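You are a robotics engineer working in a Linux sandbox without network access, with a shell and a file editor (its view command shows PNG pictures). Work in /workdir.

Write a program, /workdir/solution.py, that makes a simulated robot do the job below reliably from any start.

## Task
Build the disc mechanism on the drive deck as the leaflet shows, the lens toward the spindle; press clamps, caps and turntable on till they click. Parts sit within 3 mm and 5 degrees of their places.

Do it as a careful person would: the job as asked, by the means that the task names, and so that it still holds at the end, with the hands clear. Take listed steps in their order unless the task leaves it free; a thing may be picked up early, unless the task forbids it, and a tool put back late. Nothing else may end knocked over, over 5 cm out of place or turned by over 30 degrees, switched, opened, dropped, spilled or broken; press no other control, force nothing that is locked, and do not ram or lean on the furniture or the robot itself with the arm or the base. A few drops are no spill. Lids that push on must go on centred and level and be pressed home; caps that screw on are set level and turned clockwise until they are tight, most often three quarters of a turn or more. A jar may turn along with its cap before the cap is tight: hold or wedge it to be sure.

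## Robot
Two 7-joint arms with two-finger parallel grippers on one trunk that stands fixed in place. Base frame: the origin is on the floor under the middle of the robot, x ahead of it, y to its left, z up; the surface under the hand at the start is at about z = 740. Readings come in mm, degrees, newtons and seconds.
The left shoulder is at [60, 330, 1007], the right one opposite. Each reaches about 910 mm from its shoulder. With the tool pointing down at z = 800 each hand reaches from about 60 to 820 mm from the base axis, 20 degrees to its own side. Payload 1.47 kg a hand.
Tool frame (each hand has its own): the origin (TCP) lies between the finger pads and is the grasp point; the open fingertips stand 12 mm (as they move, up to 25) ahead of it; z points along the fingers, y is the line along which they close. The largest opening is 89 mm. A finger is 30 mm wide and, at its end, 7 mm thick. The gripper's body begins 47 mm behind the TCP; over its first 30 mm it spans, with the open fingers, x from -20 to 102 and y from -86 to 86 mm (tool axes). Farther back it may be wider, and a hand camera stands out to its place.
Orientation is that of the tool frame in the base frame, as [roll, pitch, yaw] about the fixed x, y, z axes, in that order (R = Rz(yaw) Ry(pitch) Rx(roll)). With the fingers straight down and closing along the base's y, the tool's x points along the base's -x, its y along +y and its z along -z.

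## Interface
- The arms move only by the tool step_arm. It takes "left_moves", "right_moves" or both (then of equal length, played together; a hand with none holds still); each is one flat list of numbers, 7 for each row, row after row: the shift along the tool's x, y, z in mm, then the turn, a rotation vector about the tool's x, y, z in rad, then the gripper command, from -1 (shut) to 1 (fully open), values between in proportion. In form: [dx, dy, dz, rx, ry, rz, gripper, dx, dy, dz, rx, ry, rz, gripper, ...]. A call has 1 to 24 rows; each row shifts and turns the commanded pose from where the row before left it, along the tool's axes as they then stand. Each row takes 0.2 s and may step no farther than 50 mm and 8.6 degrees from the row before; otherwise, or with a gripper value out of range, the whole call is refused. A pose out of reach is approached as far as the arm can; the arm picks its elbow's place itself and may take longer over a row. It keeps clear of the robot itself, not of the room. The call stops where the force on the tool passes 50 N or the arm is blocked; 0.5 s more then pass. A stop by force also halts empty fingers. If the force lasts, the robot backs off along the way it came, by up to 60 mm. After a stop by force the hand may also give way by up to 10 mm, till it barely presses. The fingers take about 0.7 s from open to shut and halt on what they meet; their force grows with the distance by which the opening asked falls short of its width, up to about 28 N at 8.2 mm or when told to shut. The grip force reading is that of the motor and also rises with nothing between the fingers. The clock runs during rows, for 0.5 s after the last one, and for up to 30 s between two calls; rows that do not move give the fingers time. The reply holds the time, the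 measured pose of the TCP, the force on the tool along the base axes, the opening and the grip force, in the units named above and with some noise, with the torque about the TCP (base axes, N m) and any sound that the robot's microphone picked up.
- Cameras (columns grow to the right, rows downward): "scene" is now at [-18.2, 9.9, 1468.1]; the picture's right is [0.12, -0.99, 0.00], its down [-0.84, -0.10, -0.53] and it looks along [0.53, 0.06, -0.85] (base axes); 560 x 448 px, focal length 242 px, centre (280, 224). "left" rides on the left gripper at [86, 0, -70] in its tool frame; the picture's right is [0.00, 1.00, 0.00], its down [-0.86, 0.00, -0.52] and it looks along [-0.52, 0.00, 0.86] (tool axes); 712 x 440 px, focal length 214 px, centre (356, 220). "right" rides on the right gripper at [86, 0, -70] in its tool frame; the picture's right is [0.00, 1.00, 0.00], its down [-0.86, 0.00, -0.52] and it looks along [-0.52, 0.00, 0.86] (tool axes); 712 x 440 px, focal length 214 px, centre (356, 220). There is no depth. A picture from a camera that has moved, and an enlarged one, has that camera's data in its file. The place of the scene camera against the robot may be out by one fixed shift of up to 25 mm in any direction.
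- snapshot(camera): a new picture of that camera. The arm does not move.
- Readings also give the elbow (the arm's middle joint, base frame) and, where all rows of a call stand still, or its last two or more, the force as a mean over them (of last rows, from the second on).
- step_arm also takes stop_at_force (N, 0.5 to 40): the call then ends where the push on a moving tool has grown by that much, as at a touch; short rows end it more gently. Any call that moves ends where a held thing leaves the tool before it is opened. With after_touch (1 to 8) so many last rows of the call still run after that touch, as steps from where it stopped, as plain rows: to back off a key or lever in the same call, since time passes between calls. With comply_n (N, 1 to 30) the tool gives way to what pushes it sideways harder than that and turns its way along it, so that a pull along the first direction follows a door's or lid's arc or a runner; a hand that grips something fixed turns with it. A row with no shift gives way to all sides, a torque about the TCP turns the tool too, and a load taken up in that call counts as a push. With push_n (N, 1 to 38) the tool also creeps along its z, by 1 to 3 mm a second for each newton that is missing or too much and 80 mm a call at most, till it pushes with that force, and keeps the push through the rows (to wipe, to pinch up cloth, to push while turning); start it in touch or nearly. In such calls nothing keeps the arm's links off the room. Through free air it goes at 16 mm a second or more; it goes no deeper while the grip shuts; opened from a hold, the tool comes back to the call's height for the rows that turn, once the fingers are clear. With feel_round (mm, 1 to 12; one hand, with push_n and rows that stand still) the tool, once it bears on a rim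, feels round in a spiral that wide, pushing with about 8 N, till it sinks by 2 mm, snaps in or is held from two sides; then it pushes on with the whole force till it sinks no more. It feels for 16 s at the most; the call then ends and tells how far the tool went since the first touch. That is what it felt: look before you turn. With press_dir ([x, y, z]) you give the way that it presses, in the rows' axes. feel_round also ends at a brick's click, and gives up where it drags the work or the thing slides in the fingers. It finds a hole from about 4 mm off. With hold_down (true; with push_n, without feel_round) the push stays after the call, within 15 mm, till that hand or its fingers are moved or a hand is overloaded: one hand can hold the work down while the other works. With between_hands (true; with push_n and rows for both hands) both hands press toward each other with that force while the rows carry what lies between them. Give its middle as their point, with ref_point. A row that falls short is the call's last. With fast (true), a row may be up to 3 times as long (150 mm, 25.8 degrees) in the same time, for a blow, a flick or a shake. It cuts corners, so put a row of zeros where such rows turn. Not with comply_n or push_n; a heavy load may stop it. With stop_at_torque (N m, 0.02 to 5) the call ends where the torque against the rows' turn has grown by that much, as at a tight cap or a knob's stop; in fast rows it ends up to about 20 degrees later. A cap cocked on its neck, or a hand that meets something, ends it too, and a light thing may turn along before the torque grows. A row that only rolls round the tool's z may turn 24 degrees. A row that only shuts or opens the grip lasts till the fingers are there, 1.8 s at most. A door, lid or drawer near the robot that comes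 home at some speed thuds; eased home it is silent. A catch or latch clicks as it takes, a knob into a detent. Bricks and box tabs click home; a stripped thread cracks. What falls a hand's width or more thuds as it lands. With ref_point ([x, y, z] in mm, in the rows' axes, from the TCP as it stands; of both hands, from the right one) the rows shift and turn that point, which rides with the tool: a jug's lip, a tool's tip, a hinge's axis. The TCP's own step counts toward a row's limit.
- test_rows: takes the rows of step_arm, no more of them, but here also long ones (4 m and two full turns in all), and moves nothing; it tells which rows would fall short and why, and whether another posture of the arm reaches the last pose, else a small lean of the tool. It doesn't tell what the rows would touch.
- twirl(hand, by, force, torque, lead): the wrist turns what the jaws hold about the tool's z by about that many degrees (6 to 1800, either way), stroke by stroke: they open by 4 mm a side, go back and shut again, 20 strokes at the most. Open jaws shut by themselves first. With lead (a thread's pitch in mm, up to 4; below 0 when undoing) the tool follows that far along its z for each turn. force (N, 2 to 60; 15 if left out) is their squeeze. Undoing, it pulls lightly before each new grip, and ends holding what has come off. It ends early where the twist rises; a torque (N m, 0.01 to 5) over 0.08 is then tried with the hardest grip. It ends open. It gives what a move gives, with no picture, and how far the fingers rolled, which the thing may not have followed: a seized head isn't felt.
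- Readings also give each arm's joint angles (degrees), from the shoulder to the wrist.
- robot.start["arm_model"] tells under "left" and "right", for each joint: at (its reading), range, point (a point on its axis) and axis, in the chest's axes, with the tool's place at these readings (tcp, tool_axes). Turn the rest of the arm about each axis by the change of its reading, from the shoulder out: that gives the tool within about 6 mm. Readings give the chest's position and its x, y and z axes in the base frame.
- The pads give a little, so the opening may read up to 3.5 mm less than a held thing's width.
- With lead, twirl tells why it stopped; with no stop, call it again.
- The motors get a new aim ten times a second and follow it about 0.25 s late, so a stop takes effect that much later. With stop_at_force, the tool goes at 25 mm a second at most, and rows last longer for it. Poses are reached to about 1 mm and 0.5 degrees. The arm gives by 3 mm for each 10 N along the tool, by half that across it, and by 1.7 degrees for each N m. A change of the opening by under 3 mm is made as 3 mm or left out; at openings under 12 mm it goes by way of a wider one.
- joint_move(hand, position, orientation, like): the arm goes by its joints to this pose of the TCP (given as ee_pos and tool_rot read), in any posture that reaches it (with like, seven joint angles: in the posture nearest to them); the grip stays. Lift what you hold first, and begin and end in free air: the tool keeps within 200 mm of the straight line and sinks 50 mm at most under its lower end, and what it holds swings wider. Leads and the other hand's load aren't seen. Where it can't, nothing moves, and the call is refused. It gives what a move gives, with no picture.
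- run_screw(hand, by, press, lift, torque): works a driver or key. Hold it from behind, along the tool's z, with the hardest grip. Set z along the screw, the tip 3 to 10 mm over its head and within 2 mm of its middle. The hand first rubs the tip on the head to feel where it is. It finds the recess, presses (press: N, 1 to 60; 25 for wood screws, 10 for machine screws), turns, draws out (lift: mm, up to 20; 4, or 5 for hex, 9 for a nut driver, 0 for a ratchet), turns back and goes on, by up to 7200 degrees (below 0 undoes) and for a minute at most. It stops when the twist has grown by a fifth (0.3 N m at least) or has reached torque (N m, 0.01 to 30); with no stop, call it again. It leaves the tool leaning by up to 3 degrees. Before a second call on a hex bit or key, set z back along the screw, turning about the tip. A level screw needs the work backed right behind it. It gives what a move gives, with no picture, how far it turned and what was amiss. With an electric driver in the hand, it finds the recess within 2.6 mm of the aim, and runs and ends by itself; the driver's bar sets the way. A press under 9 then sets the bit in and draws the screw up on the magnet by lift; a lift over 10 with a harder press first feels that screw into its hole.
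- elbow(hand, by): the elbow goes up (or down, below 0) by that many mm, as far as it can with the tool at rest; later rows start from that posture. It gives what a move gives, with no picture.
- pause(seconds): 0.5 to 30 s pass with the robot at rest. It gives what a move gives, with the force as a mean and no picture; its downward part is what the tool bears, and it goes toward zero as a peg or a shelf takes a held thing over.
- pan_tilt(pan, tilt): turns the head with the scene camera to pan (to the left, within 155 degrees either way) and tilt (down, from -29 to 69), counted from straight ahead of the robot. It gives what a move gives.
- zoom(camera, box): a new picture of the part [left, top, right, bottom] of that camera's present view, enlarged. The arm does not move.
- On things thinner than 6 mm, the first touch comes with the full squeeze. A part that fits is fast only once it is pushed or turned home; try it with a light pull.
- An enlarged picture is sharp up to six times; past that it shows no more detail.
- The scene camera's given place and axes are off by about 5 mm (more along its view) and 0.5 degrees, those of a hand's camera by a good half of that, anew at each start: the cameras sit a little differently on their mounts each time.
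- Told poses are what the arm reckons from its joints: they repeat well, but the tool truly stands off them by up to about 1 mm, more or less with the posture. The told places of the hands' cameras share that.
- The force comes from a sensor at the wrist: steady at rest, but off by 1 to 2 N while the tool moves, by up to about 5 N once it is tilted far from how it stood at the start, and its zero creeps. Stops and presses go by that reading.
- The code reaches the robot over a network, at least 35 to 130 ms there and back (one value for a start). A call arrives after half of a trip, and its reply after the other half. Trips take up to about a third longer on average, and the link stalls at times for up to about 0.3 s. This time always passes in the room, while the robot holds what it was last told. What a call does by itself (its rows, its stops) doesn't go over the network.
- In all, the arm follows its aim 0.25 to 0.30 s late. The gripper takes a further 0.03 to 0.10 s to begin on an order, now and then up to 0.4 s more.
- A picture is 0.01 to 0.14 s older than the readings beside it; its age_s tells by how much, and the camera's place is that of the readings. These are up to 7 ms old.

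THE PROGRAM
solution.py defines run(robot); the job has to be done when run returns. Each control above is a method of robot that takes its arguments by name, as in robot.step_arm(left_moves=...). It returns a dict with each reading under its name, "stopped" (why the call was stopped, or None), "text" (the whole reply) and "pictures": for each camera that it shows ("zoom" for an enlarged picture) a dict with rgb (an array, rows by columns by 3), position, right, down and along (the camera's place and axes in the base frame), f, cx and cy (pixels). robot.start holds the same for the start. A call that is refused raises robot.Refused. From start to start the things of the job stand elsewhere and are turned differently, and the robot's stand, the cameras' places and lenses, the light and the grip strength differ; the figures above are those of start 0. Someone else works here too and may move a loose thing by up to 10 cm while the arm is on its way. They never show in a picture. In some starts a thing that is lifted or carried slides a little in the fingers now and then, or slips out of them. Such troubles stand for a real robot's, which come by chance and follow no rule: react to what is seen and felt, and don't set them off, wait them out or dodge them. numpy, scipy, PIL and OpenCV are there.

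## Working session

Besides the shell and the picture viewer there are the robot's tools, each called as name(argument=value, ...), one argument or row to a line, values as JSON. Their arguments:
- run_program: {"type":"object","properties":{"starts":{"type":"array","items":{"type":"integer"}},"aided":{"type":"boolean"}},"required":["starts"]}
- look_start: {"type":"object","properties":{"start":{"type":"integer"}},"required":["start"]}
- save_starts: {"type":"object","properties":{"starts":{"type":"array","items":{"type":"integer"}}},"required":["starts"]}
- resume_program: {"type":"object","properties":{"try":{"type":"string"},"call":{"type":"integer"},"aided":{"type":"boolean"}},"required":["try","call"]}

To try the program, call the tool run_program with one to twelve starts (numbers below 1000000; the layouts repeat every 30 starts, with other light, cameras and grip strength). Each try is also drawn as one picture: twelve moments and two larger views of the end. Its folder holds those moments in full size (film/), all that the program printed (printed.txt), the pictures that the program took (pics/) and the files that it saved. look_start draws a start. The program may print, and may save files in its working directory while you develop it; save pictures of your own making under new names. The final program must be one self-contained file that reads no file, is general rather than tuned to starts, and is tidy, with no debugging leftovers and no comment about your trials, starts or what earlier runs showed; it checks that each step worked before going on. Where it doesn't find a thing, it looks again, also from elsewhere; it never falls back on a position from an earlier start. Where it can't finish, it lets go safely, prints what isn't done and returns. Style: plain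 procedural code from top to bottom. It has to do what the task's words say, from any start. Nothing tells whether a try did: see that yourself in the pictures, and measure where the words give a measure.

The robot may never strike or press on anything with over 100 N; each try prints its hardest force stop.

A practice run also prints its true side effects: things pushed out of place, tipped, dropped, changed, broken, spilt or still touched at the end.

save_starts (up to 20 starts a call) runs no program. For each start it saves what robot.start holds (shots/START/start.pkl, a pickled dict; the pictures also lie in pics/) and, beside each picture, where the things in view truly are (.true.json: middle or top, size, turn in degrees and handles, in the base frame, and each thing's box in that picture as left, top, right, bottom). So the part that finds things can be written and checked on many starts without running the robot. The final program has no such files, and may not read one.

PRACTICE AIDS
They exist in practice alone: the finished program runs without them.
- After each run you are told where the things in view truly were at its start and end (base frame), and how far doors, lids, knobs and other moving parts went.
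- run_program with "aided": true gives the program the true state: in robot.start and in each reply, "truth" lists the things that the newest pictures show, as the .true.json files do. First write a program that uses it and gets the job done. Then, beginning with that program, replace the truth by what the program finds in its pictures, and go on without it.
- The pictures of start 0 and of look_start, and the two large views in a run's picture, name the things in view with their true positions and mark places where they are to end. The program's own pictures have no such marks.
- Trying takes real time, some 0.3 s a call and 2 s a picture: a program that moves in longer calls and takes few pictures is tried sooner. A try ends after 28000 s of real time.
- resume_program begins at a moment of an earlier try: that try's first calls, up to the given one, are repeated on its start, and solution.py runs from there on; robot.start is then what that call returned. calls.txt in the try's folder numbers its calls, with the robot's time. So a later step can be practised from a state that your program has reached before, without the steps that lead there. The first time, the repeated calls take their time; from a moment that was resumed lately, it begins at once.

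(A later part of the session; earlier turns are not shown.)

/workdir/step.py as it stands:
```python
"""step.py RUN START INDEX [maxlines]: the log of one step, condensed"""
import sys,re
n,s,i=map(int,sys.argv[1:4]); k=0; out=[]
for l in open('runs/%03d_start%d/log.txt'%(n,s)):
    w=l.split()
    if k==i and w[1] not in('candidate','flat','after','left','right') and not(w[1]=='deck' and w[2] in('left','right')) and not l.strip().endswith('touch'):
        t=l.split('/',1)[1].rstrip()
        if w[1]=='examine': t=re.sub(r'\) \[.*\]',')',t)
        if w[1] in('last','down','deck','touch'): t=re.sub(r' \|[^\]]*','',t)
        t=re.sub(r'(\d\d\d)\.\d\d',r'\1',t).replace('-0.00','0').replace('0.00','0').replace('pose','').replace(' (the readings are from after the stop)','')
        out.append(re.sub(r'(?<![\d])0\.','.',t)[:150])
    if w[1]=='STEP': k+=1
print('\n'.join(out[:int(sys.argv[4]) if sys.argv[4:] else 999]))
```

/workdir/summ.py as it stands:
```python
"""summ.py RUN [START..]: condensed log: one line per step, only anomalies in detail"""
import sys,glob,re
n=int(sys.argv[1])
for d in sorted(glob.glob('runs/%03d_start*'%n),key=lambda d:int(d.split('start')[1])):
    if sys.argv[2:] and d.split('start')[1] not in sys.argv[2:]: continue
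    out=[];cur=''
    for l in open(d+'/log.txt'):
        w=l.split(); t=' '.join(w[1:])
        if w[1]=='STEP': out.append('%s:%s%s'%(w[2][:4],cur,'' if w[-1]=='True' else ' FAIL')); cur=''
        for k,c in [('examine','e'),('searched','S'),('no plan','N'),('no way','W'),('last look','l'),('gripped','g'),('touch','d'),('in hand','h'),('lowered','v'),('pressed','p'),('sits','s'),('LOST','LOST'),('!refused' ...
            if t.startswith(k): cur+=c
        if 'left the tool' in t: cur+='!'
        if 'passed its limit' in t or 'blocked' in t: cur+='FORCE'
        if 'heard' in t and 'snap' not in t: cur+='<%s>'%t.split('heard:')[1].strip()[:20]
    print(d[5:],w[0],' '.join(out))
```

run_program(
  starts=[43,44,45,47,48,60,61,62,64,65],
)

```text
start 43: the program ran to its end; ended at 977 s after 805 calls; force stops 0; side effects: none; picture: runs/026_start43/film.png
truly, at the start (base frame, mm): drive deck middle [545.0, -86.0, 777.0], turned 157.0 degrees; silver spindle motor middle [420.0, -282.0, 760.0], turned 169.0 degrees; gold gear motor middle [450.0, -337.0, 759.0], turned -50.0 degrees; gold gear motor middle [427.0, -237.0, 759.0], turned 103.0 degrees; large cream gear middle [596.0, 42.0, 755.0], turned 142.0 degrees; white gear middle [599.0, 179.0, 755.0], turned 69.0 degrees; orange gear middle [392.0, 192.0, 752.0], turned -163.0 degrees; small blue gear middle [477.0, 272.0, 755.0], turned -164.0 degrees; steel guide rail middle [357.0, -471.0, 750.0], turned 119.0 degrees; steel guide rail middle [547.0, -356.0, 750.0], turned 105.0 degrees; laser pickup middle [366.0, -211.0, 757.0], turned -126.0 degrees; red gear cap middle [447.0, 337.0, 746.0], turned 48.0 degrees; red gear cap middle [554.0, 132.0, 754.0], turned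 -112.0 degrees; green rail clamp middle [262.0, -404.0, 752.0], turned 136.0 degrees; green rail clamp middle [303.0, -157.0, 749.0], turned 165.0 degrees; black turntable middle [674.0, 167.0, 755.0], turned 125.0 degrees
truly, at the end (base frame, mm): drive deck middle [546.0, -86.0, 777.0], turned 157.0 degrees; silver spindle motor middle [547.0, -76.0, 780.0], turned 131.0 degrees; gold gear motor middle [451.0, -87.0, 779.0], turned -28.0 degrees; gold gear motor middle [644.0, -79.0, 779.0], turned 64.0 degrees; large cream gear middle [609.0, -121.0, 791.0], turned 134.0 degrees; white gear middle [473.0, -97.0, 791.0], turned 44.0 degrees; orange gear middle [623.0, -78.0, 791.0], turned 121.0 degrees; small blue gear middle [569.0, -130.0, 791.0], turned -142.0 degrees; steel guide rail middle [499.0, -33.0, 780.0], turned 157.0 degrees; steel guide rail middle [483.0, -70.0, 780.0], turned 157.0 degrees; laser pickup middle [491.0, -51.0, 783.0], turned 157.0 degrees; red gear cap middle [474.0, -97.0, 805.0], turned -5.0 degrees; red gear cap middle [609.0, -121.0, 805.0], turned -135.0 degrees; green rail clamp middle [522.0, -65.0, 789.0], turned -23.0 degrees; green rail clamp middle [459.0, -39.0, 789.0], turned 157.0 degrees; black turntable middle [547.0, -76.0, 791.0], turned 102.0 degrees
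The mechanism is built.

start 44: the program ran to its end; ended at 3678 s after 1301 calls; force stops 0; side effects: none; picture: runs/026_start44/film.png
truly, at the start (base frame, mm): drive deck middle [493.0, 68.0, 777.0], turned 168.0 degrees; silver spindle motor middle [543.0, -211.0, 760.0], turned -131.0 degrees; gold gear motor middle [609.0, -441.0, 755.0], turned 160.0 degrees; gold gear motor middle [442.0, -215.0, 759.0], turned -163.0 degrees; large cream gear middle [538.0, 350.0, 752.0], turned 42.0 degrees; white gear middle [391.0, 301.0, 755.0], turned -113.0 degrees; orange gear middle [648.0, 249.0, 755.0], turned 139.0 degrees; small blue gear middle [373.0, 205.0, 753.0], turned -155.0 degrees; steel guide rail middle [581.0, -328.0, 750.0], turned 100.0 degrees; steel guide rail middle [636.0, -235.0, 750.0], turned -115.0 degrees; laser pickup middle [507.0, -401.0, 757.0], turned 112.0 degrees; red gear cap middle [415.0, 251.0, 754.0], turned 89.0 degrees; red gear cap middle [605.0, 216.0, 754.0], turned 180.0 degrees; green rail clamp middle [546.0, -267.0, 752.0], turned 19.0 degrees; green rail clamp middle [419.0, -336.0, 752.0], turned 139.0 degrees; black turntable middle [429.0, 198.0, 755.0], turned 24.0 degrees
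truly, at the end (base frame, mm): drive deck middle [493.0, 68.0, 777.0], turned 168.0 degrees; silver spindle motor middle [494.0, 78.0, 780.0], turned -159.0 degrees; gold gear motor middle [400.0, 50.0, 779.0], turned -32.0 degrees; gold gear motor middle [589.0, 92.0, 779.0], turned -114.0 degrees; large cream gear middle [538.0, 350.0, 752.0], turned 42.0 degrees; white gear middle [391.0, 301.0, 755.0], turned -113.0 degrees; orange gear middle [648.0, 249.0, 755.0], turned 139.0 degrees; small blue gear middle [373.0, 205.0, 753.0], turned -155.0 degrees; laser pickup middle [550.0, -362.0, 774.0], turned 91.0 degrees; red gear cap middle [415.0, 251.0, 754.0], turned 89.0 degrees; red gear cap middle [605.0, 216.0, 754.0], turned 180.0 degrees; green rail clamp middle [400.0, 99.0, 789.0], turned 168.0 degrees; green rail clamp middle [466.0, 84.0, 789.0], turned 168.0 degrees; black turntable middle [429.0, 198.0, 755.0], turned 24.0 degrees
Not fitted: pickup, cream gear, orange gear, white gear, blue gear, cap, cap, turntable

start 45: the program ran to its end; ended at 990 s after 817 calls; force stops 0; side effects: none; picture: runs/026_start45/film.png
truly, at the start (base frame, mm): drive deck middle [583.0, -28.0, 777.0], turned 16.0 degrees; silver spindle motor middle [316.0, 67.0, 756.0], turned -1.0 degrees; gold gear motor middle [627.0, -348.0, 755.0], turned 14.0 degrees; gold gear motor middle [564.0, -243.0, 759.0], turned 47.0 degrees; large cream gear middle [418.0, -87.0, 755.0], turned 63.0 degrees; white gear middle [292.0, 299.0, 755.0], turned 14.0 degrees; orange gear middle [384.0, 441.0, 747.0], turned -82.0 degrees; small blue gear middle [496.0, 231.0, 755.0], turned 5.0 degrees; steel guide rail middle [620.0, -178.0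, 750.0], turned 165.0 degrees; steel guide rail middle [722.0, -245.0, 750.0], turned -104.0 degrees; laser pickup middle [636.0, -279.0, 757.0], turned -168.0 degrees; red gear cap middle [471.0, 351.0, 754.0], turned -170.0 degrees; red gear cap middle [490.0, 399.0, 754.0], turned -63.0 degrees; green rail clamp middle [490.0, -220.0, 752.0], turned 69.0 degrees; green rail clamp middle [431.0, -266.0, 752.0], turned -108.0 degrees; black turntable middle [316.0, 184.0, 755.0], turned -160.0 degrees
truly, at the end (base frame, mm): drive deck middle [583.0, -28.0, 777.0], turned 16.0 degrees; silver spindle motor middle [587.0, -37.0, 780.0], turned 121.0 degrees; gold gear motor middle [656.0, 33.0, 779.0], turned 106.0 degrees; gold gear motor middle [511.0, -95.0, 779.0], turned 64.0 degrees; large cream gear middle [512.0, -41.0, 791.0], turned 59.0 degrees; white gear middle [632.0, 26.0, 791.0], turned -31.0 degrees; orange gear middle [528.0, -83.0, 791.0], turned -66.0 degrees; small blue gear middle [538.0, -9.0, 791.0], turned 4.0 degrees; steel guide rail middle [653.0, -39.0, 780.0], turned -164.0 degrees; steel guide rail middle [641.0, -1.0, 780.0], turned -164.0 degrees; laser pickup middle [647.0, -19.0, 783.0], turned 16.0 degrees; red gear cap middle [512.0, -41.0, 805.0], turned 147.0 degrees; red gear cap middle [632.0, 26.0, 805.0], turned -105.0 degrees; green rail clamp middle [680.0, -10.0, 789.0], turned 16.0 degrees; green rail clamp middle [614.0, -29.0, 789.0], turned 16.0 degrees; black turntable middle [587.0, -37.0, 791.0], turned -129.0 degrees
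The mechanism is built.

start 47: the program ran to its end; ended at 975 s after 624 calls; force stops 0; side effects: none; picture: runs/026_start47/film.png
truly, at the start (base frame, mm): drive deck middle [584.0, -41.0, 777.0], turned -168.0 degrees; silver spindle motor middle [489.0, -228.0, 760.0], turned 34.0 degrees; gold gear motor middle [463.0, -324.0, 759.0], turned 61.0 degrees; gold gear motor middle [584.0, -291.0, 759.0], turned -164.0 degrees; large cream gear middle [578.0, 160.0, 755.0], turned -171.0 degrees; white gear middle [436.0, 312.0, 755.0], turned -115.0 degrees; orange gear middle [433.0, 238.0, 755.0], turned 61.0 degrees; small blue gear middle [587.0, 395.0, 747.0], turned -3.0 degrees; steel guide rail middle [638.0, -210.0, 756.0], turned -72.0 degrees; steel guide rail middle [696.0, -307.0, 750.0], turned -153.0 degrees; laser pickup middle [558.0, -216.0, 757.0], turned -172.0 degrees; red gear cap middle [588.0, 259.0, 754.0], turned 107.0 degrees; red gear cap middle [552.0, 266.0, 754.0], turned -158.0 degrees; green rail clamp middle [466.0, -420.0, 752.0], turned 138.0 degrees; green rail clamp middle [436.0, -171.0, 752.0], turned 170.0 degrees; black turntable middle [657.0, 286.0, 755.0], turned -45.0 degrees
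truly, at the end (base frame, mm): drive deck middle [581.0, -40.0, 777.0], turned -169.0 degrees; silver spindle motor middle [577.0, -30.0, 780.0], turned 91.0 degrees; gold gear motor middle [659.0, 21.0, 779.0], turned 85.0 degrees; gold gear motor middle [503.0, -94.0, 779.0], turned -92.0 degrees; large cream gear middle [578.0, 160.0, 755.0], turned -171.0 degrees; white gear middle [436.0, 312.0, 755.0], turned -115.0 degrees; orange gear middle [433.0, 238.0, 755.0], turned 61.0 degrees; small blue gear middle [587.0, 395.0, 747.0], turned -3.0 degrees; steel guide rail middle [638.0, -210.0, 756.0], turned -72.0 degrees; laser pickup middle [558.0, -216.0, 757.0], turned -172.0 degrees; red gear cap middle [588.0, 259.0, 754.0], turned 107.0 degrees; red gear cap middle [552.0, 266.0, 754.0], turned -158.0 degrees; green rail clamp middle [466.0, -420.0, 752.0], turned 138.0 degrees; green rail clamp middle [436.0, -171.0, 752.0], turned 170.0 degrees; black turntable middle [657.0, 286.0, 755.0], turned -45.0 degrees
Not fitted: rail, clamp, clamp, pickup, cream gear, orange gear, white gear, blue gear, cap, cap, turntable

start 48: the program ran to its end; ended at 980 s after 782 calls; force stops 0; side effects: none; picture: runs/026_start48/film.png
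truly, at the start (base frame, mm): drive deck middle [569.0, -58.0, 777.0], turned 79.0 degrees; silver spindle motor middle [462.0, -352.0, 760.0], turned -153.0 degrees; gold gear motor middle [468.0, -438.0, 752.0], turned 167.0 degrees; gold gear motor middle [409.0, -329.0, 759.0], turned 26.0 degrees; large cream gear middle [677.0, 122.0, 755.0], turned -99.0 degrees; white gear middle [568.0, 129.0, 755.0], turned 85.0 degrees; orange gear middle [496.0, 238.0, 755.0], turned -73.0 degrees; small blue gear middle [542.0, 378.0, 747.0], turned -25.0 degrees; steel guide rail middle [596.0, -372.0, 750.0], turned -68.0 degrees; steel guide rail middle [714.0, -235.0, 750.0], turned -126.0 degrees; laser pickup middle [520.0, -436.0, 756.0], turned 12.0 degrees; red gear cap middle [787.0, 211.0, 754.0], turned -119.0 degrees; red gear cap middle [524.0, 330.0, 754.0], turned 78.0 degrees; green rail clamp middle [652.0, -186.0, 752.0], turned 179.0 degrees; green rail clamp middle [549.0, -348.0, 752.0], turned 170.0 degrees; black turntable middle [632.0, 190.0, 755.0], turned -114.0 degrees
truly, at the end (base frame, mm): drive deck middle [570.0, -58.0, 777.0], turned 79.0 degrees; silver spindle motor middle [579.0, -58.0, 780.0], turned -69.0 degrees; gold gear motor middle [548.0, 35.0, 779.0], turned 56.0 degrees; gold gear motor middle [598.0, -153.0, 779.0], turned 107.0 degrees; large cream gear middle [549.0, -127.0, 791.0], turned -121.0 degrees; white gear middle [544.0, 10.0, 791.0], turned 16.0 degrees; orange gear middle [594.0, -132.0, 791.0], turned -145.0 degrees; small blue gear middle [532.0, -90.0, 791.0], turned -80.0 degrees; steel guide rail middle [611.0, -1.0, 780.0], turned -101.0 degrees; steel guide rail middle [572.0, 7.0, 780.0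], turned -101.0 degrees; laser pickup middle [591.0, 3.0, 783.0], turned 79.0 degrees; red gear cap middle [549.0, -127.0, 805.0], turned -146.0 degrees; red gear cap middle [544.0, 10.0, 805.0], turned 36.0 degrees; green rail clamp middle [585.0, -30.0, 789.0], turned -101.0 degrees; green rail clamp middle [598.0, 36.0, 789.0], turned -101.0 degrees; black turntable middle [579.0, -58.0, 791.0], turned 176.0 degrees
The mechanism is built.

start 60: the program ran to its end; ended at 888 s after 741 calls; force stops 0; side effects: none; picture: runs/026_start60/film.png
truly, at the start (base frame, mm): drive deck middle [452.0, -7.0, 777.0], turned -176.0 degrees; silver spindle motor middle [332.0, -168.0, 760.0], turned 139.0 degrees; gold gear motor middle [425.0, -299.0, 759.0], turned -1.0 degrees; gold gear motor middle [495.0, -317.0, 759.0], turned -176.0 degrees; large cream gear middle [499.0, 245.0, 755.0], turned -89.0 degrees; white gear middle [354.0, 262.0, 755.0], turned -66.0 degrees; orange gear middle [502.0, 432.0, 755.0], turned 30.0 degrees; small blue gear middle [508.0, 321.0, 755.0], turned -22.0 degrees; steel guide rail middle [461.0, -164.0, 750.0], turned 29.0 degrees; steel guide rail middle [595.0, -158.0, 750.0], turned -55.0 degrees; laser pickup middle [320.0, -266.0, 757.0], turned -180.0 degrees; red gear cap middle [420.0, 493.0, 746.0], turned 26.0 degrees; red gear cap middle [436.0, 237.0, 754.0], turned 11.0 degrees; green rail clamp middle [514.0, -233.0, 752.0], turned 129.0 degrees; green rail clamp middle [491.0, -281.0, 752.0], turned 117.0 degrees; black turntable middle [290.0, 327.0, 752.0], turned 64.0 degrees
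truly, at the end (base frame, mm): drive deck middle [453.0, -7.0, 777.0], turned -176.0 degrees; silver spindle motor middle [450.0, 3.0, 780.0], turned 114.0 degrees; gold gear motor middle [537.0, 44.0, 779.0], turned 34.0 degrees; gold gear motor middle [369.0, -52.0, 779.0], turned -156.0 degrees; large cream gear middle [525.0, -9.0, 791.0], turned -115.0 degrees; white gear middle [393.0, -50.0, 791.0], turned -62.0 degrees; orange gear middle [518.0, 35.0, 791.0], turned 35.0 degrees; small blue gear middle [493.0, -35.0, 791.0], turned 12.0 degrees; steel guide rail middle [390.0, -22.0, 780.0], turned 4.0 degrees; steel guide rail middle [387.0, 18.0, 780.0], turned 4.0 degrees; laser pickup middle [388.0, -3.0, 783.0], turned -176.0 degrees; red gear cap middle [394.0, -50.0, 805.0], turned -60.0 degrees; red gear cap middle [525.0, -9.0, 805.0], turned -15.0 degrees; green rail clamp middle [354.0, -5.0, 789.0], turned 4.0 degrees; green rail clamp middle [422.0, 0.0, 789.0], turned 4.0 degrees; black turntable middle [450.0, 3.0, 791.0], turned -39.0 degrees
The mechanism is built.

start 61: the program ran to its end; ended at 1010 s after 784 calls; force stops 0; side effects: none; picture: runs/026_start61/film.png
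truly, at the start (base frame, mm): drive deck middle [535.0, 37.0, 777.0], turned -11.0 degrees; silver spindle motor middle [459.0, -156.0, 760.0], turned 27.0 degrees; gold gear motor middle [695.0, -318.0, 759.0], turned -9.0 degrees; gold gear motor middle [577.0, -191.0, 759.0], turned 148.0 degrees; large cream gear middle [397.0, 427.0, 747.0], turned -155.0 degrees; white gear middle [435.0, 226.0, 755.0], turned -36.0 degrees; orange gear middle [355.0, 291.0, 755.0], turned 111.0 degrees; small blue gear middle [480.0, 455.0, 747.0], turned 159.0 degrees; steel guide rail middle [638.0, -385.0, 747.0], turned -99.0 degrees; steel guide rail middle [755.0, -226.0, 750.0], turned 28.0 degrees; laser pickup middle [522.0, -265.0, 757.0], turned 43.0 degrees; red gear cap middle [368.0, 233.0, 754.0], turned 154.0 degrees; red gear cap middle [543.0, 191.0, 754.0], turned -21.0 degrees; green rail clamp middle [541.0, -345.0, 752.0], turned -36.0 degrees; green rail clamp middle [620.0, -132.0, 752.0], turned 148.0 degrees; black turntable middle [594.0, 338.0, 755.0], turned 2.0 degrees
truly, at the end (base frame, mm): drive deck middle [536.0, 37.0, 777.0], turned -11.0 degrees; silver spindle motor middle [536.0, 26.0, 780.0], turned 1.0 degrees; gold gear motor middle [628.0, 59.0, 779.0], turned -50.0 degrees; gold gear motor middle [441.0, 9.0, 779.0], turned 152.0 degrees; large cream gear middle [466.0, 57.0, 791.0], turned 149.0 degrees; white gear middle [603.0, 63.0, 791.0], turned -47.0 degrees; orange gear middle [461.0, 13.0, 791.0], turned 116.0 degrees; small blue gear middle [504.0, 75.0, 791.0], turned 164.0 degrees; steel guide rail middle [593.0, -4.0, 780.0], turned -11.0 degrees; steel guide rail middle [600.0, 35.0, 780.0], turned 169.0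 degrees; laser pickup middle [596.0, 15.0, 783.0], turned -11.0 degrees; red gear cap middle [604.0, 63.0, 805.0], turned 142.0 degrees; red gear cap middle [466.0, 57.0, 805.0], turned -48.0 degrees; green rail clamp middle [563.0, 22.0, 789.0], turned -10.0 degrees; green rail clamp middle [630.0, 9.0, 789.0], turned 169.0 degrees; black turntable middle [536.0, 26.0, 791.0], turned -21.0 degrees
The mechanism is built.

start 62: the program ran to its end; ended at 1030 s after 818 calls; force stops 0; side effects: none; picture: runs/026_start62/film.png
truly, at the start (base frame, mm): drive deck middle [577.0, 49.0, 777.0], turned 100.0 degrees; silver spindle motor middle [501.0, -205.0, 760.0], turned -129.0 degrees; gold gear motor middle [489.0, -380.0, 755.0], turned 143.0 degrees; gold gear motor middle [453.0, -254.0, 759.0], turned 21.0 degrees; large cream gear middle [463.0, 199.0, 755.0], turned 155.0 degrees; white gear middle [312.0, 36.0, 753.0], turned -161.0 degrees; orange gear middle [338.0, 370.0, 755.0], turned -142.0 degrees; small blue gear middle [311.0, 265.0, 755.0], turned -152.0 degrees; steel guide rail middle [526.0, -140.0, 750.0], turned 46.0 degrees; steel guide rail middle [655.0, -258.0, 750.0], turned 78.0 degrees; laser pickup middle [406.0, -189.0, 757.0], turned -70.0 degrees; red gear cap middle [502.0, 373.0, 754.0], turned -144.0 degrees; red gear cap middle [322.0, 184.0, 754.0], turned 156.0 degrees; green rail clamp middle [431.0, -326.0, 752.0], turned -98.0 degrees; green rail clamp middle [572.0, -295.0, 752.0], turned -6.0 degrees; black turntable middle [431.0, 397.0, 753.0], turned 51.0 degrees
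truly, at the end (base frame, mm): drive deck middle [578.0, 49.0, 777.0], turned 100.0 degrees; silver spindle motor middle [587.0, 52.0, 780.0], turned -45.0 degrees; gold gear motor middle [525.0, 128.0, 779.0], turned -93.0 degrees; gold gear motor middle [637.0, -30.0, 779.0], turned 29.0 degrees; large cream gear middle [583.0, -23.0, 791.0], turned 134.0 degrees; white gear middle [529.0, 104.0, 791.0], turned -134.0 degrees; orange gear middle [627.0, -12.0, 791.0], turned 138.0 degrees; small blue gear middle [554.0, 6.0, 791.0], turned 176.0 degrees; steel guide rail middle [557.0, 110.0, 780.0], turned 100.0 degrees; steel guide rail middle [596.0, 117.0, 780.0], turned 100.0 degrees; laser pickup middle [577.0, 113.0, 783.0], turned 100.0 degrees; red gear cap middle [529.0, 103.0, 805.0], turned -165.0 degrees; red gear cap middle [583.0, -23.0, 805.0], turned 151.0 degrees; green rail clamp middle [570.0, 147.0, 789.0], turned -80.0 degrees; green rail clamp middle [582.0, 80.0, 789.0], turned 100.0 degrees; black turntable middle [587.0, 52.0, 791.0], turned -87.0 degrees
The pickup slipped out of the fingers; looking for it.
The mechanism is built.

start 64: the program ran to its end; ended at 977 s after 750 calls; force stops 0; side effects: none; picture: runs/026_start64/film.png
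truly, at the start (base frame, mm): drive deck middle [482.0, 95.0, 777.0], turned -3.0 degrees; silver spindle motor middle [422.0, -274.0, 760.0], turned 3.0 degrees; gold gear motor middle [363.0, -299.0, 759.0], turned -176.0 degrees; gold gear motor middle [533.0, -303.0, 759.0], turned -171.0 degrees; large cream gear middle [486.0, 241.0, 755.0], turned 152.0 degrees; white gear middle [389.0, 349.0, 755.0], turned -77.0 degrees; orange gear middle [391.0, 422.0, 755.0], turned 113.0 degrees; small blue gear middle [472.0, 419.0, 755.0], turned -77.0 degrees; steel guide rail middle [497.0, -35.0, 750.0], turned -161.0 degrees; steel guide rail middle [562.0, -40.0, 750.0], turned 162.0 degrees; laser pickup middle [419.0, -37.0, 757.0], turned -145.0 degrees; red gear cap middle [517.0, 434.0, 754.0], turned 2.0 degrees; red gear cap middle [312.0, 371.0, 754.0], turned 49.0 degrees; green rail clamp middle [430.0, -186.0, 752.0], turned -168.0 degrees; green rail clamp middle [475.0, -283.0, 752.0], turned 24.0 degrees; black turntable middle [318.0, 332.0, 755.0], turned 106.0 degrees
truly, at the end (base frame, mm): drive deck middle [482.0, 95.0, 777.0], turned -3.0 degrees; silver spindle motor middle [484.0, 84.0, 780.0], turned -12.0 degrees; gold gear motor middle [393.0, 54.0, 779.0], turned -120.0 degrees; gold gear motor middle [571.0, 128.0, 779.0], turned 156.0 degrees; large cream gear middle [411.0, 105.0, 791.0], turned 133.0 degrees; white gear middle [546.0, 130.0, 791.0], turned -94.0 degrees; orange gear middle [412.0, 60.0, 791.0], turned 110.0 degrees; small blue gear middle [446.0, 127.0, 791.0], turned -65.0 degrees; steel guide rail middle [545.0, 62.0, 780.0], turned 177.0 degrees; steel guide rail middle [546.0, 102.0, 780.0], turned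 177.0 degrees; laser pickup middle [546.0, 82.0, 783.0], turned -3.0 degrees; red gear cap middle [546.0, 130.0, 805.0], turned -31.0 degrees; red gear cap middle [411.0, 105.0, 805.0], turned -3.0 degrees; green rail clamp middle [512.0, 83.0, 789.0], turned 177.0 degrees; green rail clamp middle [580.0, 80.0, 789.0], turned -3.0 degrees; black turntable middle [484.0, 84.0, 791.0], turned 90.0 degrees
The mechanism is built.

start 65: the program ran to its end; ended at 1378 s after 1045 calls; force stops 0; side effects: none; picture: runs/026_start65/film.png
truly, at the start (base frame, mm): drive deck middle [611.0, -72.0, 777.0], turned -94.0 degrees; silver spindle motor middle [494.0, -454.0, 756.0], turned 176.0 degrees; gold gear motor middle [434.0, -362.0, 759.0], turned 103.0 degrees; gold gear motor middle [595.0, -403.0, 759.0], turned 132.0 degrees; large cream gear middle [560.0, 194.0, 755.0], turned -68.0 degrees; white gear middle [489.0, 305.0, 755.0], turned 88.0 degrees; orange gear middle [481.0, -147.0, 755.0], turned -172.0 degrees; small blue gear middle [692.0, 269.0, 755.0], turned -169.0 degrees; steel guide rail middle [541.0, -444.0, 750.0], turned 86.0 degrees; steel guide rail middle [668.0, -382.0, 750.0], turned -128.0 degrees; laser pickup middle [450.0, -302.0, 757.0], turned 151.0 degrees; red gear cap middle [607.0, 120.0, 754.0], turned -45.0 degrees; red gear cap middle [585.0, 281.0, 754.0], turned 171.0 degrees; green rail clamp middle [571.0, -255.0, 752.0], turned 0.0 degrees; green rail clamp middle [389.0, -280.0, 744.0], turned -173.0 degrees; black turntable middle [571.0, 380.0, 747.0], turned 12.0 degrees
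truly, at the end (base frame, mm): drive deck middle [610.0, -72.0, 777.0], turned -94.0 degrees; silver spindle motor middle [600.0, -73.0, 780.0], turned -60.0 degrees; gold gear motor middle [642.0, -161.0, 779.0], turned 143.0 degrees; gold gear motor middle [572.0, 19.0, 779.0], turned -100.0 degrees; large cream gear middle [623.0, -1.0, 791.0], turned -87.0 degrees; white gear middle [644.0, -137.0, 791.0], turned 68.0 degrees; orange gear middle [578.0, -1.0, 791.0], turned 155.0 degrees; small blue gear middle [644.0, -37.0, 791.0], turned 141.0 degrees; steel guide rail middle [575.0, -133.0, 780.0], turned 86.0 degrees; steel guide rail middle [615.0, -137.0, 780.0], turned -94.0 degrees; laser pickup middle [595.0, -135.0, 783.0], turned -94.0 degrees; red gear cap middle [623.0, -1.0, 805.0], turned -64.0 degrees; red gear cap middle [644.0, -137.0, 805.0], turned -108.0 degrees; green rail clamp middle [593.0, -169.0, 789.0], turned -94.0 degrees; green rail clamp middle [598.0, -101.0, 789.0], turned 86.0 degrees; black turntable middle [600.0, -73.0, 791.0], turned -66.0 degrees
The gear motor slipped out of the fingers; looking for it.
The spindle motor slipped out of the fingers; looking for it.
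The cap slipped out of the fingers; looking for it.
The mechanism is built.
```

```bash
cd /workdir; python3 summ.py 26 | sed 's/\b[a-z]*:elghvs\b/./g; s/\b[a-z]*:elghvp*\b/./g; s/R//g; s/clam:elgdelghvp/./g; s/rail:elgv\b/./g'; python3 step.py 26 44 7 90 | cut -c1-200
```

```text
026_start43 1669/c803/k108 . . . . rail:eelgv clam:elgdelgdelghvp clam:elgdelgdelghv . crea:eelghvs . . . . . .
026_start44 5514/c1300/k254 . . . . rail:eeSeeSeeSeeSeeSeeSeeSeelgv . clam:elgdelgdelghvp pick:eelgdeeSeSSeSeSeSSeSeSeSSeeSeeSeSS FAIL
026_start45 1677/c815/k115 . . spin:Selghvs rail:elgelgv . . . . crea:eleeSelghvs . . . . . .
026_start47 1654/c622/k86 . gear:elghvhvhvdelghvs . rail:elgeelgv rail:eeleleeleleleleleleeleleleleelel!gSelel FAIL
026_start48 1605/c780/k110 . gear:elgdelghvs . rail:eelgv rail:eelgv . clam:eleelelgdelghvp . . . . . . . .
026_start60 1507/c739/k104 . . . . . . . . . . . . . . .
026_start61 1723/c782/k113 . . . . rail:Selgv . . . . . . . . . .
026_start62 1722/c816/k110 . . . rail:eelgv rail:eelgv clam:elgdeelgdelghvp . pick:elg!WLOSTelgdelghvs . . . . . . .
026_start64 1604/c748/k114 . . . . . . clam:eleeSelgdelghvp . . . . blue:eeSeeSelghvs cap:eelghvp cap:eeSelghvpp .
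026_start65 2113/c1043/k135 gear:elg!WLOSTelgdelghvs . spin:elg!<thud>WLOSTeeSelghv!s . rail:elgelg!elgv clam:elgdelgdelghvp clam:eelgdelgdelghvp pick:elg!elghvs . . . . . cap:elg!WLOSTeeSeeNeeNeeNeel!gdelgdelgdelghv .
c508/k71 examine pickup 2.00 .19 .73 ([525 -391 747] z[-.04 -.04 1.00] h-78.7) 0
c508/k71 examine pickup 6.10 .54 .95 ([528 -391 766] z[0 -.10 -1.00] h-75.3) 1200
c508/k71 plan right 36.56 40 False ([530 -389 778] z[-.46 -.21 -.86] h11.5)
c513/k71 last look .67 [-.58 -.48 .01]
c518/k72 down [.21 -.22 .44] [-.70 .20 1.60]
c520/k72 gripped 28.00 26.70 [-.70 0 .20] [.21 -.12 .74 | -.19 -.39 .02]
c521/k72 set down ([527 -362 776] z[.87 0 -.50] h-.0) [-7.73 43.11 0 153 -6.92 -76.00 -2.21]
c523/k72   !refused joint_move it found no way there; nothing moved
c527/k72 touch [.30 -.24 .12] [-.90 .30 1.80]
c538/k73 examine pickup 2.76 .24 .92 ([553 -369 760] z[-1.00 .03 .04] h-2.3) 0
c538/k73 examine pickup 3.69 .25 .82 ([538 -366 763] z[1.00 -.03 .06] h-126.3) 1200
c555/k76 lead 2.76 ([445 85.00 799] z[0 0 -1.00] h80.0)
c586/k85 lead 2.76 ([445 85.00 799] z[0 0 -1.00] h80.0)
c586/k85 searched pickup ([445 85.00 799] z[0 0 -1.00] h80.0)
c592/k86 examine pickup 3.35 .45 .82 ([453 108 817] z[-.19 -.89 -.41] h-96.1) 1200
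c608/k89 lead 2.35 ([348 410 753] z[-1.00 0 0] h180.0)
c638/k98 lead 2.35 ([348 410 753] z[-1.00 0 0] h180.0)
c638/k98 searched pickup ([348 410 753] z[-1.00 0 0] h180.0)
c660/k101 lead 2.92 ([448 120 799] z[0 0 -1.00] h-100.0)
c690/k110 lead 2.92 ([448 120 799] z[0 0 -1.00] h-100.0)
c690/k110 searched pickup ([448 120 799] z[0 0 -1.00] h-100.0)
c698/k111 examine pickup 3.14 .34 .54 ([442 93.70 793] z[.31 .93 -.19] h-36.4) 1200
c714/k114 lead 2.19 ([431 98.51 793] z[0 0 -1.00] h80.0)
c744/k123 lead 2.19 ([431 98.51 793] z[0 0 -1.00] h80.0)
c744/k123 searched pickup ([431 98.51 793] z[0 0 -1.00] h80.0)
c752/k124 examine pickup 3.72 .33 .59 ([418 97.69 793] z[-.14 -.55 -.83] h167.8) 1200
c768/k127 lead 2.20 ([419 98.13 787] z[0 0 -1.00] h-10.0)
c798/k136 lead 2.20 ([419 98.13 787] z[0 0 -1.00] h-10.0)
c798/k136 searched pickup ([419 98.13 787] z[0 0 -1.00] h-10.0)
c806/k137 examine pickup 3.11 .26 .50 ([418 91.65 795] z[.22 .45 -.87] h-98.9) 1200
c822/k140 lead 2.72 ([738 310 753] z[-.64 .77 0] h130.0)
c852/k149 lead 2.72 ([738 310 753] z[-.64 .77 0] h130.0)
c852/k149 searched pickup ([738 310 753] z[-.64 .77 0] h130.0)
c874/k152 lead 2.01 ([448 120 799] z[0 0 -1.00] h-100.0)
c904/k161 lead 2.01 ([448 120 799] z[0 0 -1.00] h-100.0)
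c904/k161 searched pickup ([448 120 799] z[0 0 -1.00] h-100.0)
c912/k162 examine pickup 3.00 .30 .53 ([439 93.88 792] z[.18 .97 -.15] h-126.6) 1200
c928/k165 lead 1.90 ([412 65.45 787] z[0 0 -1.00] h70.0)
c958/k174 lead 1.90 ([412 65.45 787] z[0 0 -1.00] h70.0)
c958/k174 searched pickup ([412 65.45 787] z[0 0 -1.00] h70.0)
c966/k175 examine pickup 3.12 .26 .65 ([428 90.04 797] z[.14 -.32 -.94] h69.2) 1200
c982/k178 lead 1.84 ([552 36.76 818] z[0 0 -1.00] h-100.0)
c1012/k187 lead 1.84 ([552 36.76 818] z[0 0 -1.00] h-100.0)
c1012/k187 searched pickup ([552 36.76 818] z[0 0 -1.00] h-100.0)
c1020/k188 examine pickup 1.27 .12 .94 ([563 34.32 825] z[.03 -.06 -1.00] h81.3) 1200
c1036/k191 lead 1.89 ([354 430 740] z[0 0 1.00] h96.0)
c1066/k200 lead 1.89 ([354 430 740] z[0 0 1.00] h96.0)
c1066/k200 searched pickup ([354 430 740] z[0 0 1.00] h96.0)
c1088/k203 lead 3.79 ([399 476 759] z[0 0 -1.00] h90.0)
c1088/k203 searched pickup ([399 476 759] z[0 0 -1.00] h90.0)
c1094/k204 examine pickup 1.92 .22 .01 ([399 482 752] z[0 -1.00 -.02] h-132.7) 0
c1094/k204 examine pickup 1.71 .27 .02 ([399 500 755] z[.12 -.99 -.04] h28.0) 1200
c1113/k207 lead 3.12 ([341 461 753] z[0 -1.00 0] h-90.0)
c1143/k216 lead 3.12 ([341 461 753] z[0 -1.00 0] h-90.0)
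c1143/k216 searched pickup ([341 461 753] z[0 -1.00 0] h-90.0)
c1151/k217 examine pickup 1.30 .20 .02 ([347 453 740] z[-.03 -.05 1.00] h94.5) 0
c1151/k217 examine pickup 2.06 .20 .01 ([343 451 756] z[.05 .04 -1.00] h91.9) 1200
c1166/k220 lead 2.28 ([431 54.08 781] z[.34 .94 0] h70.0)
c1196/k229 lead 2.28 ([431 54.08 781] z[.34 .94 0] h70.0)
c1196/k229 searched pickup ([431 54.08 781] z[.34 .94 0] h70.0)
c1202/k230 examine pickup 3.31 .27 .70 ([428 90.69 796] z[-.01 -.41 -.91] h-106.6) 1200
c1218/k233 lead 2.97 ([725 252 753] z[-.64 .77 0] h130.0)
c1248/k242 lead 2.97 ([725 252 753] z[-.64 .77 0] h130.0)
c1248/k242 searched pickup ([725 252 753] z[-.64 .77 0] h130.0)
c1270/k245 lead 1.58 ([605 64.23 787] z[-.98 .17 0] h170.0)
c1300/k254 lead 1.58 ([605 64.23 787] z[-.98 .17 0] h170.0)
c1300/k254 searched pickup ([605 64.23 787] z[-.98 .17 0] h170.0)
c1300/k254 STEP pickup False
```

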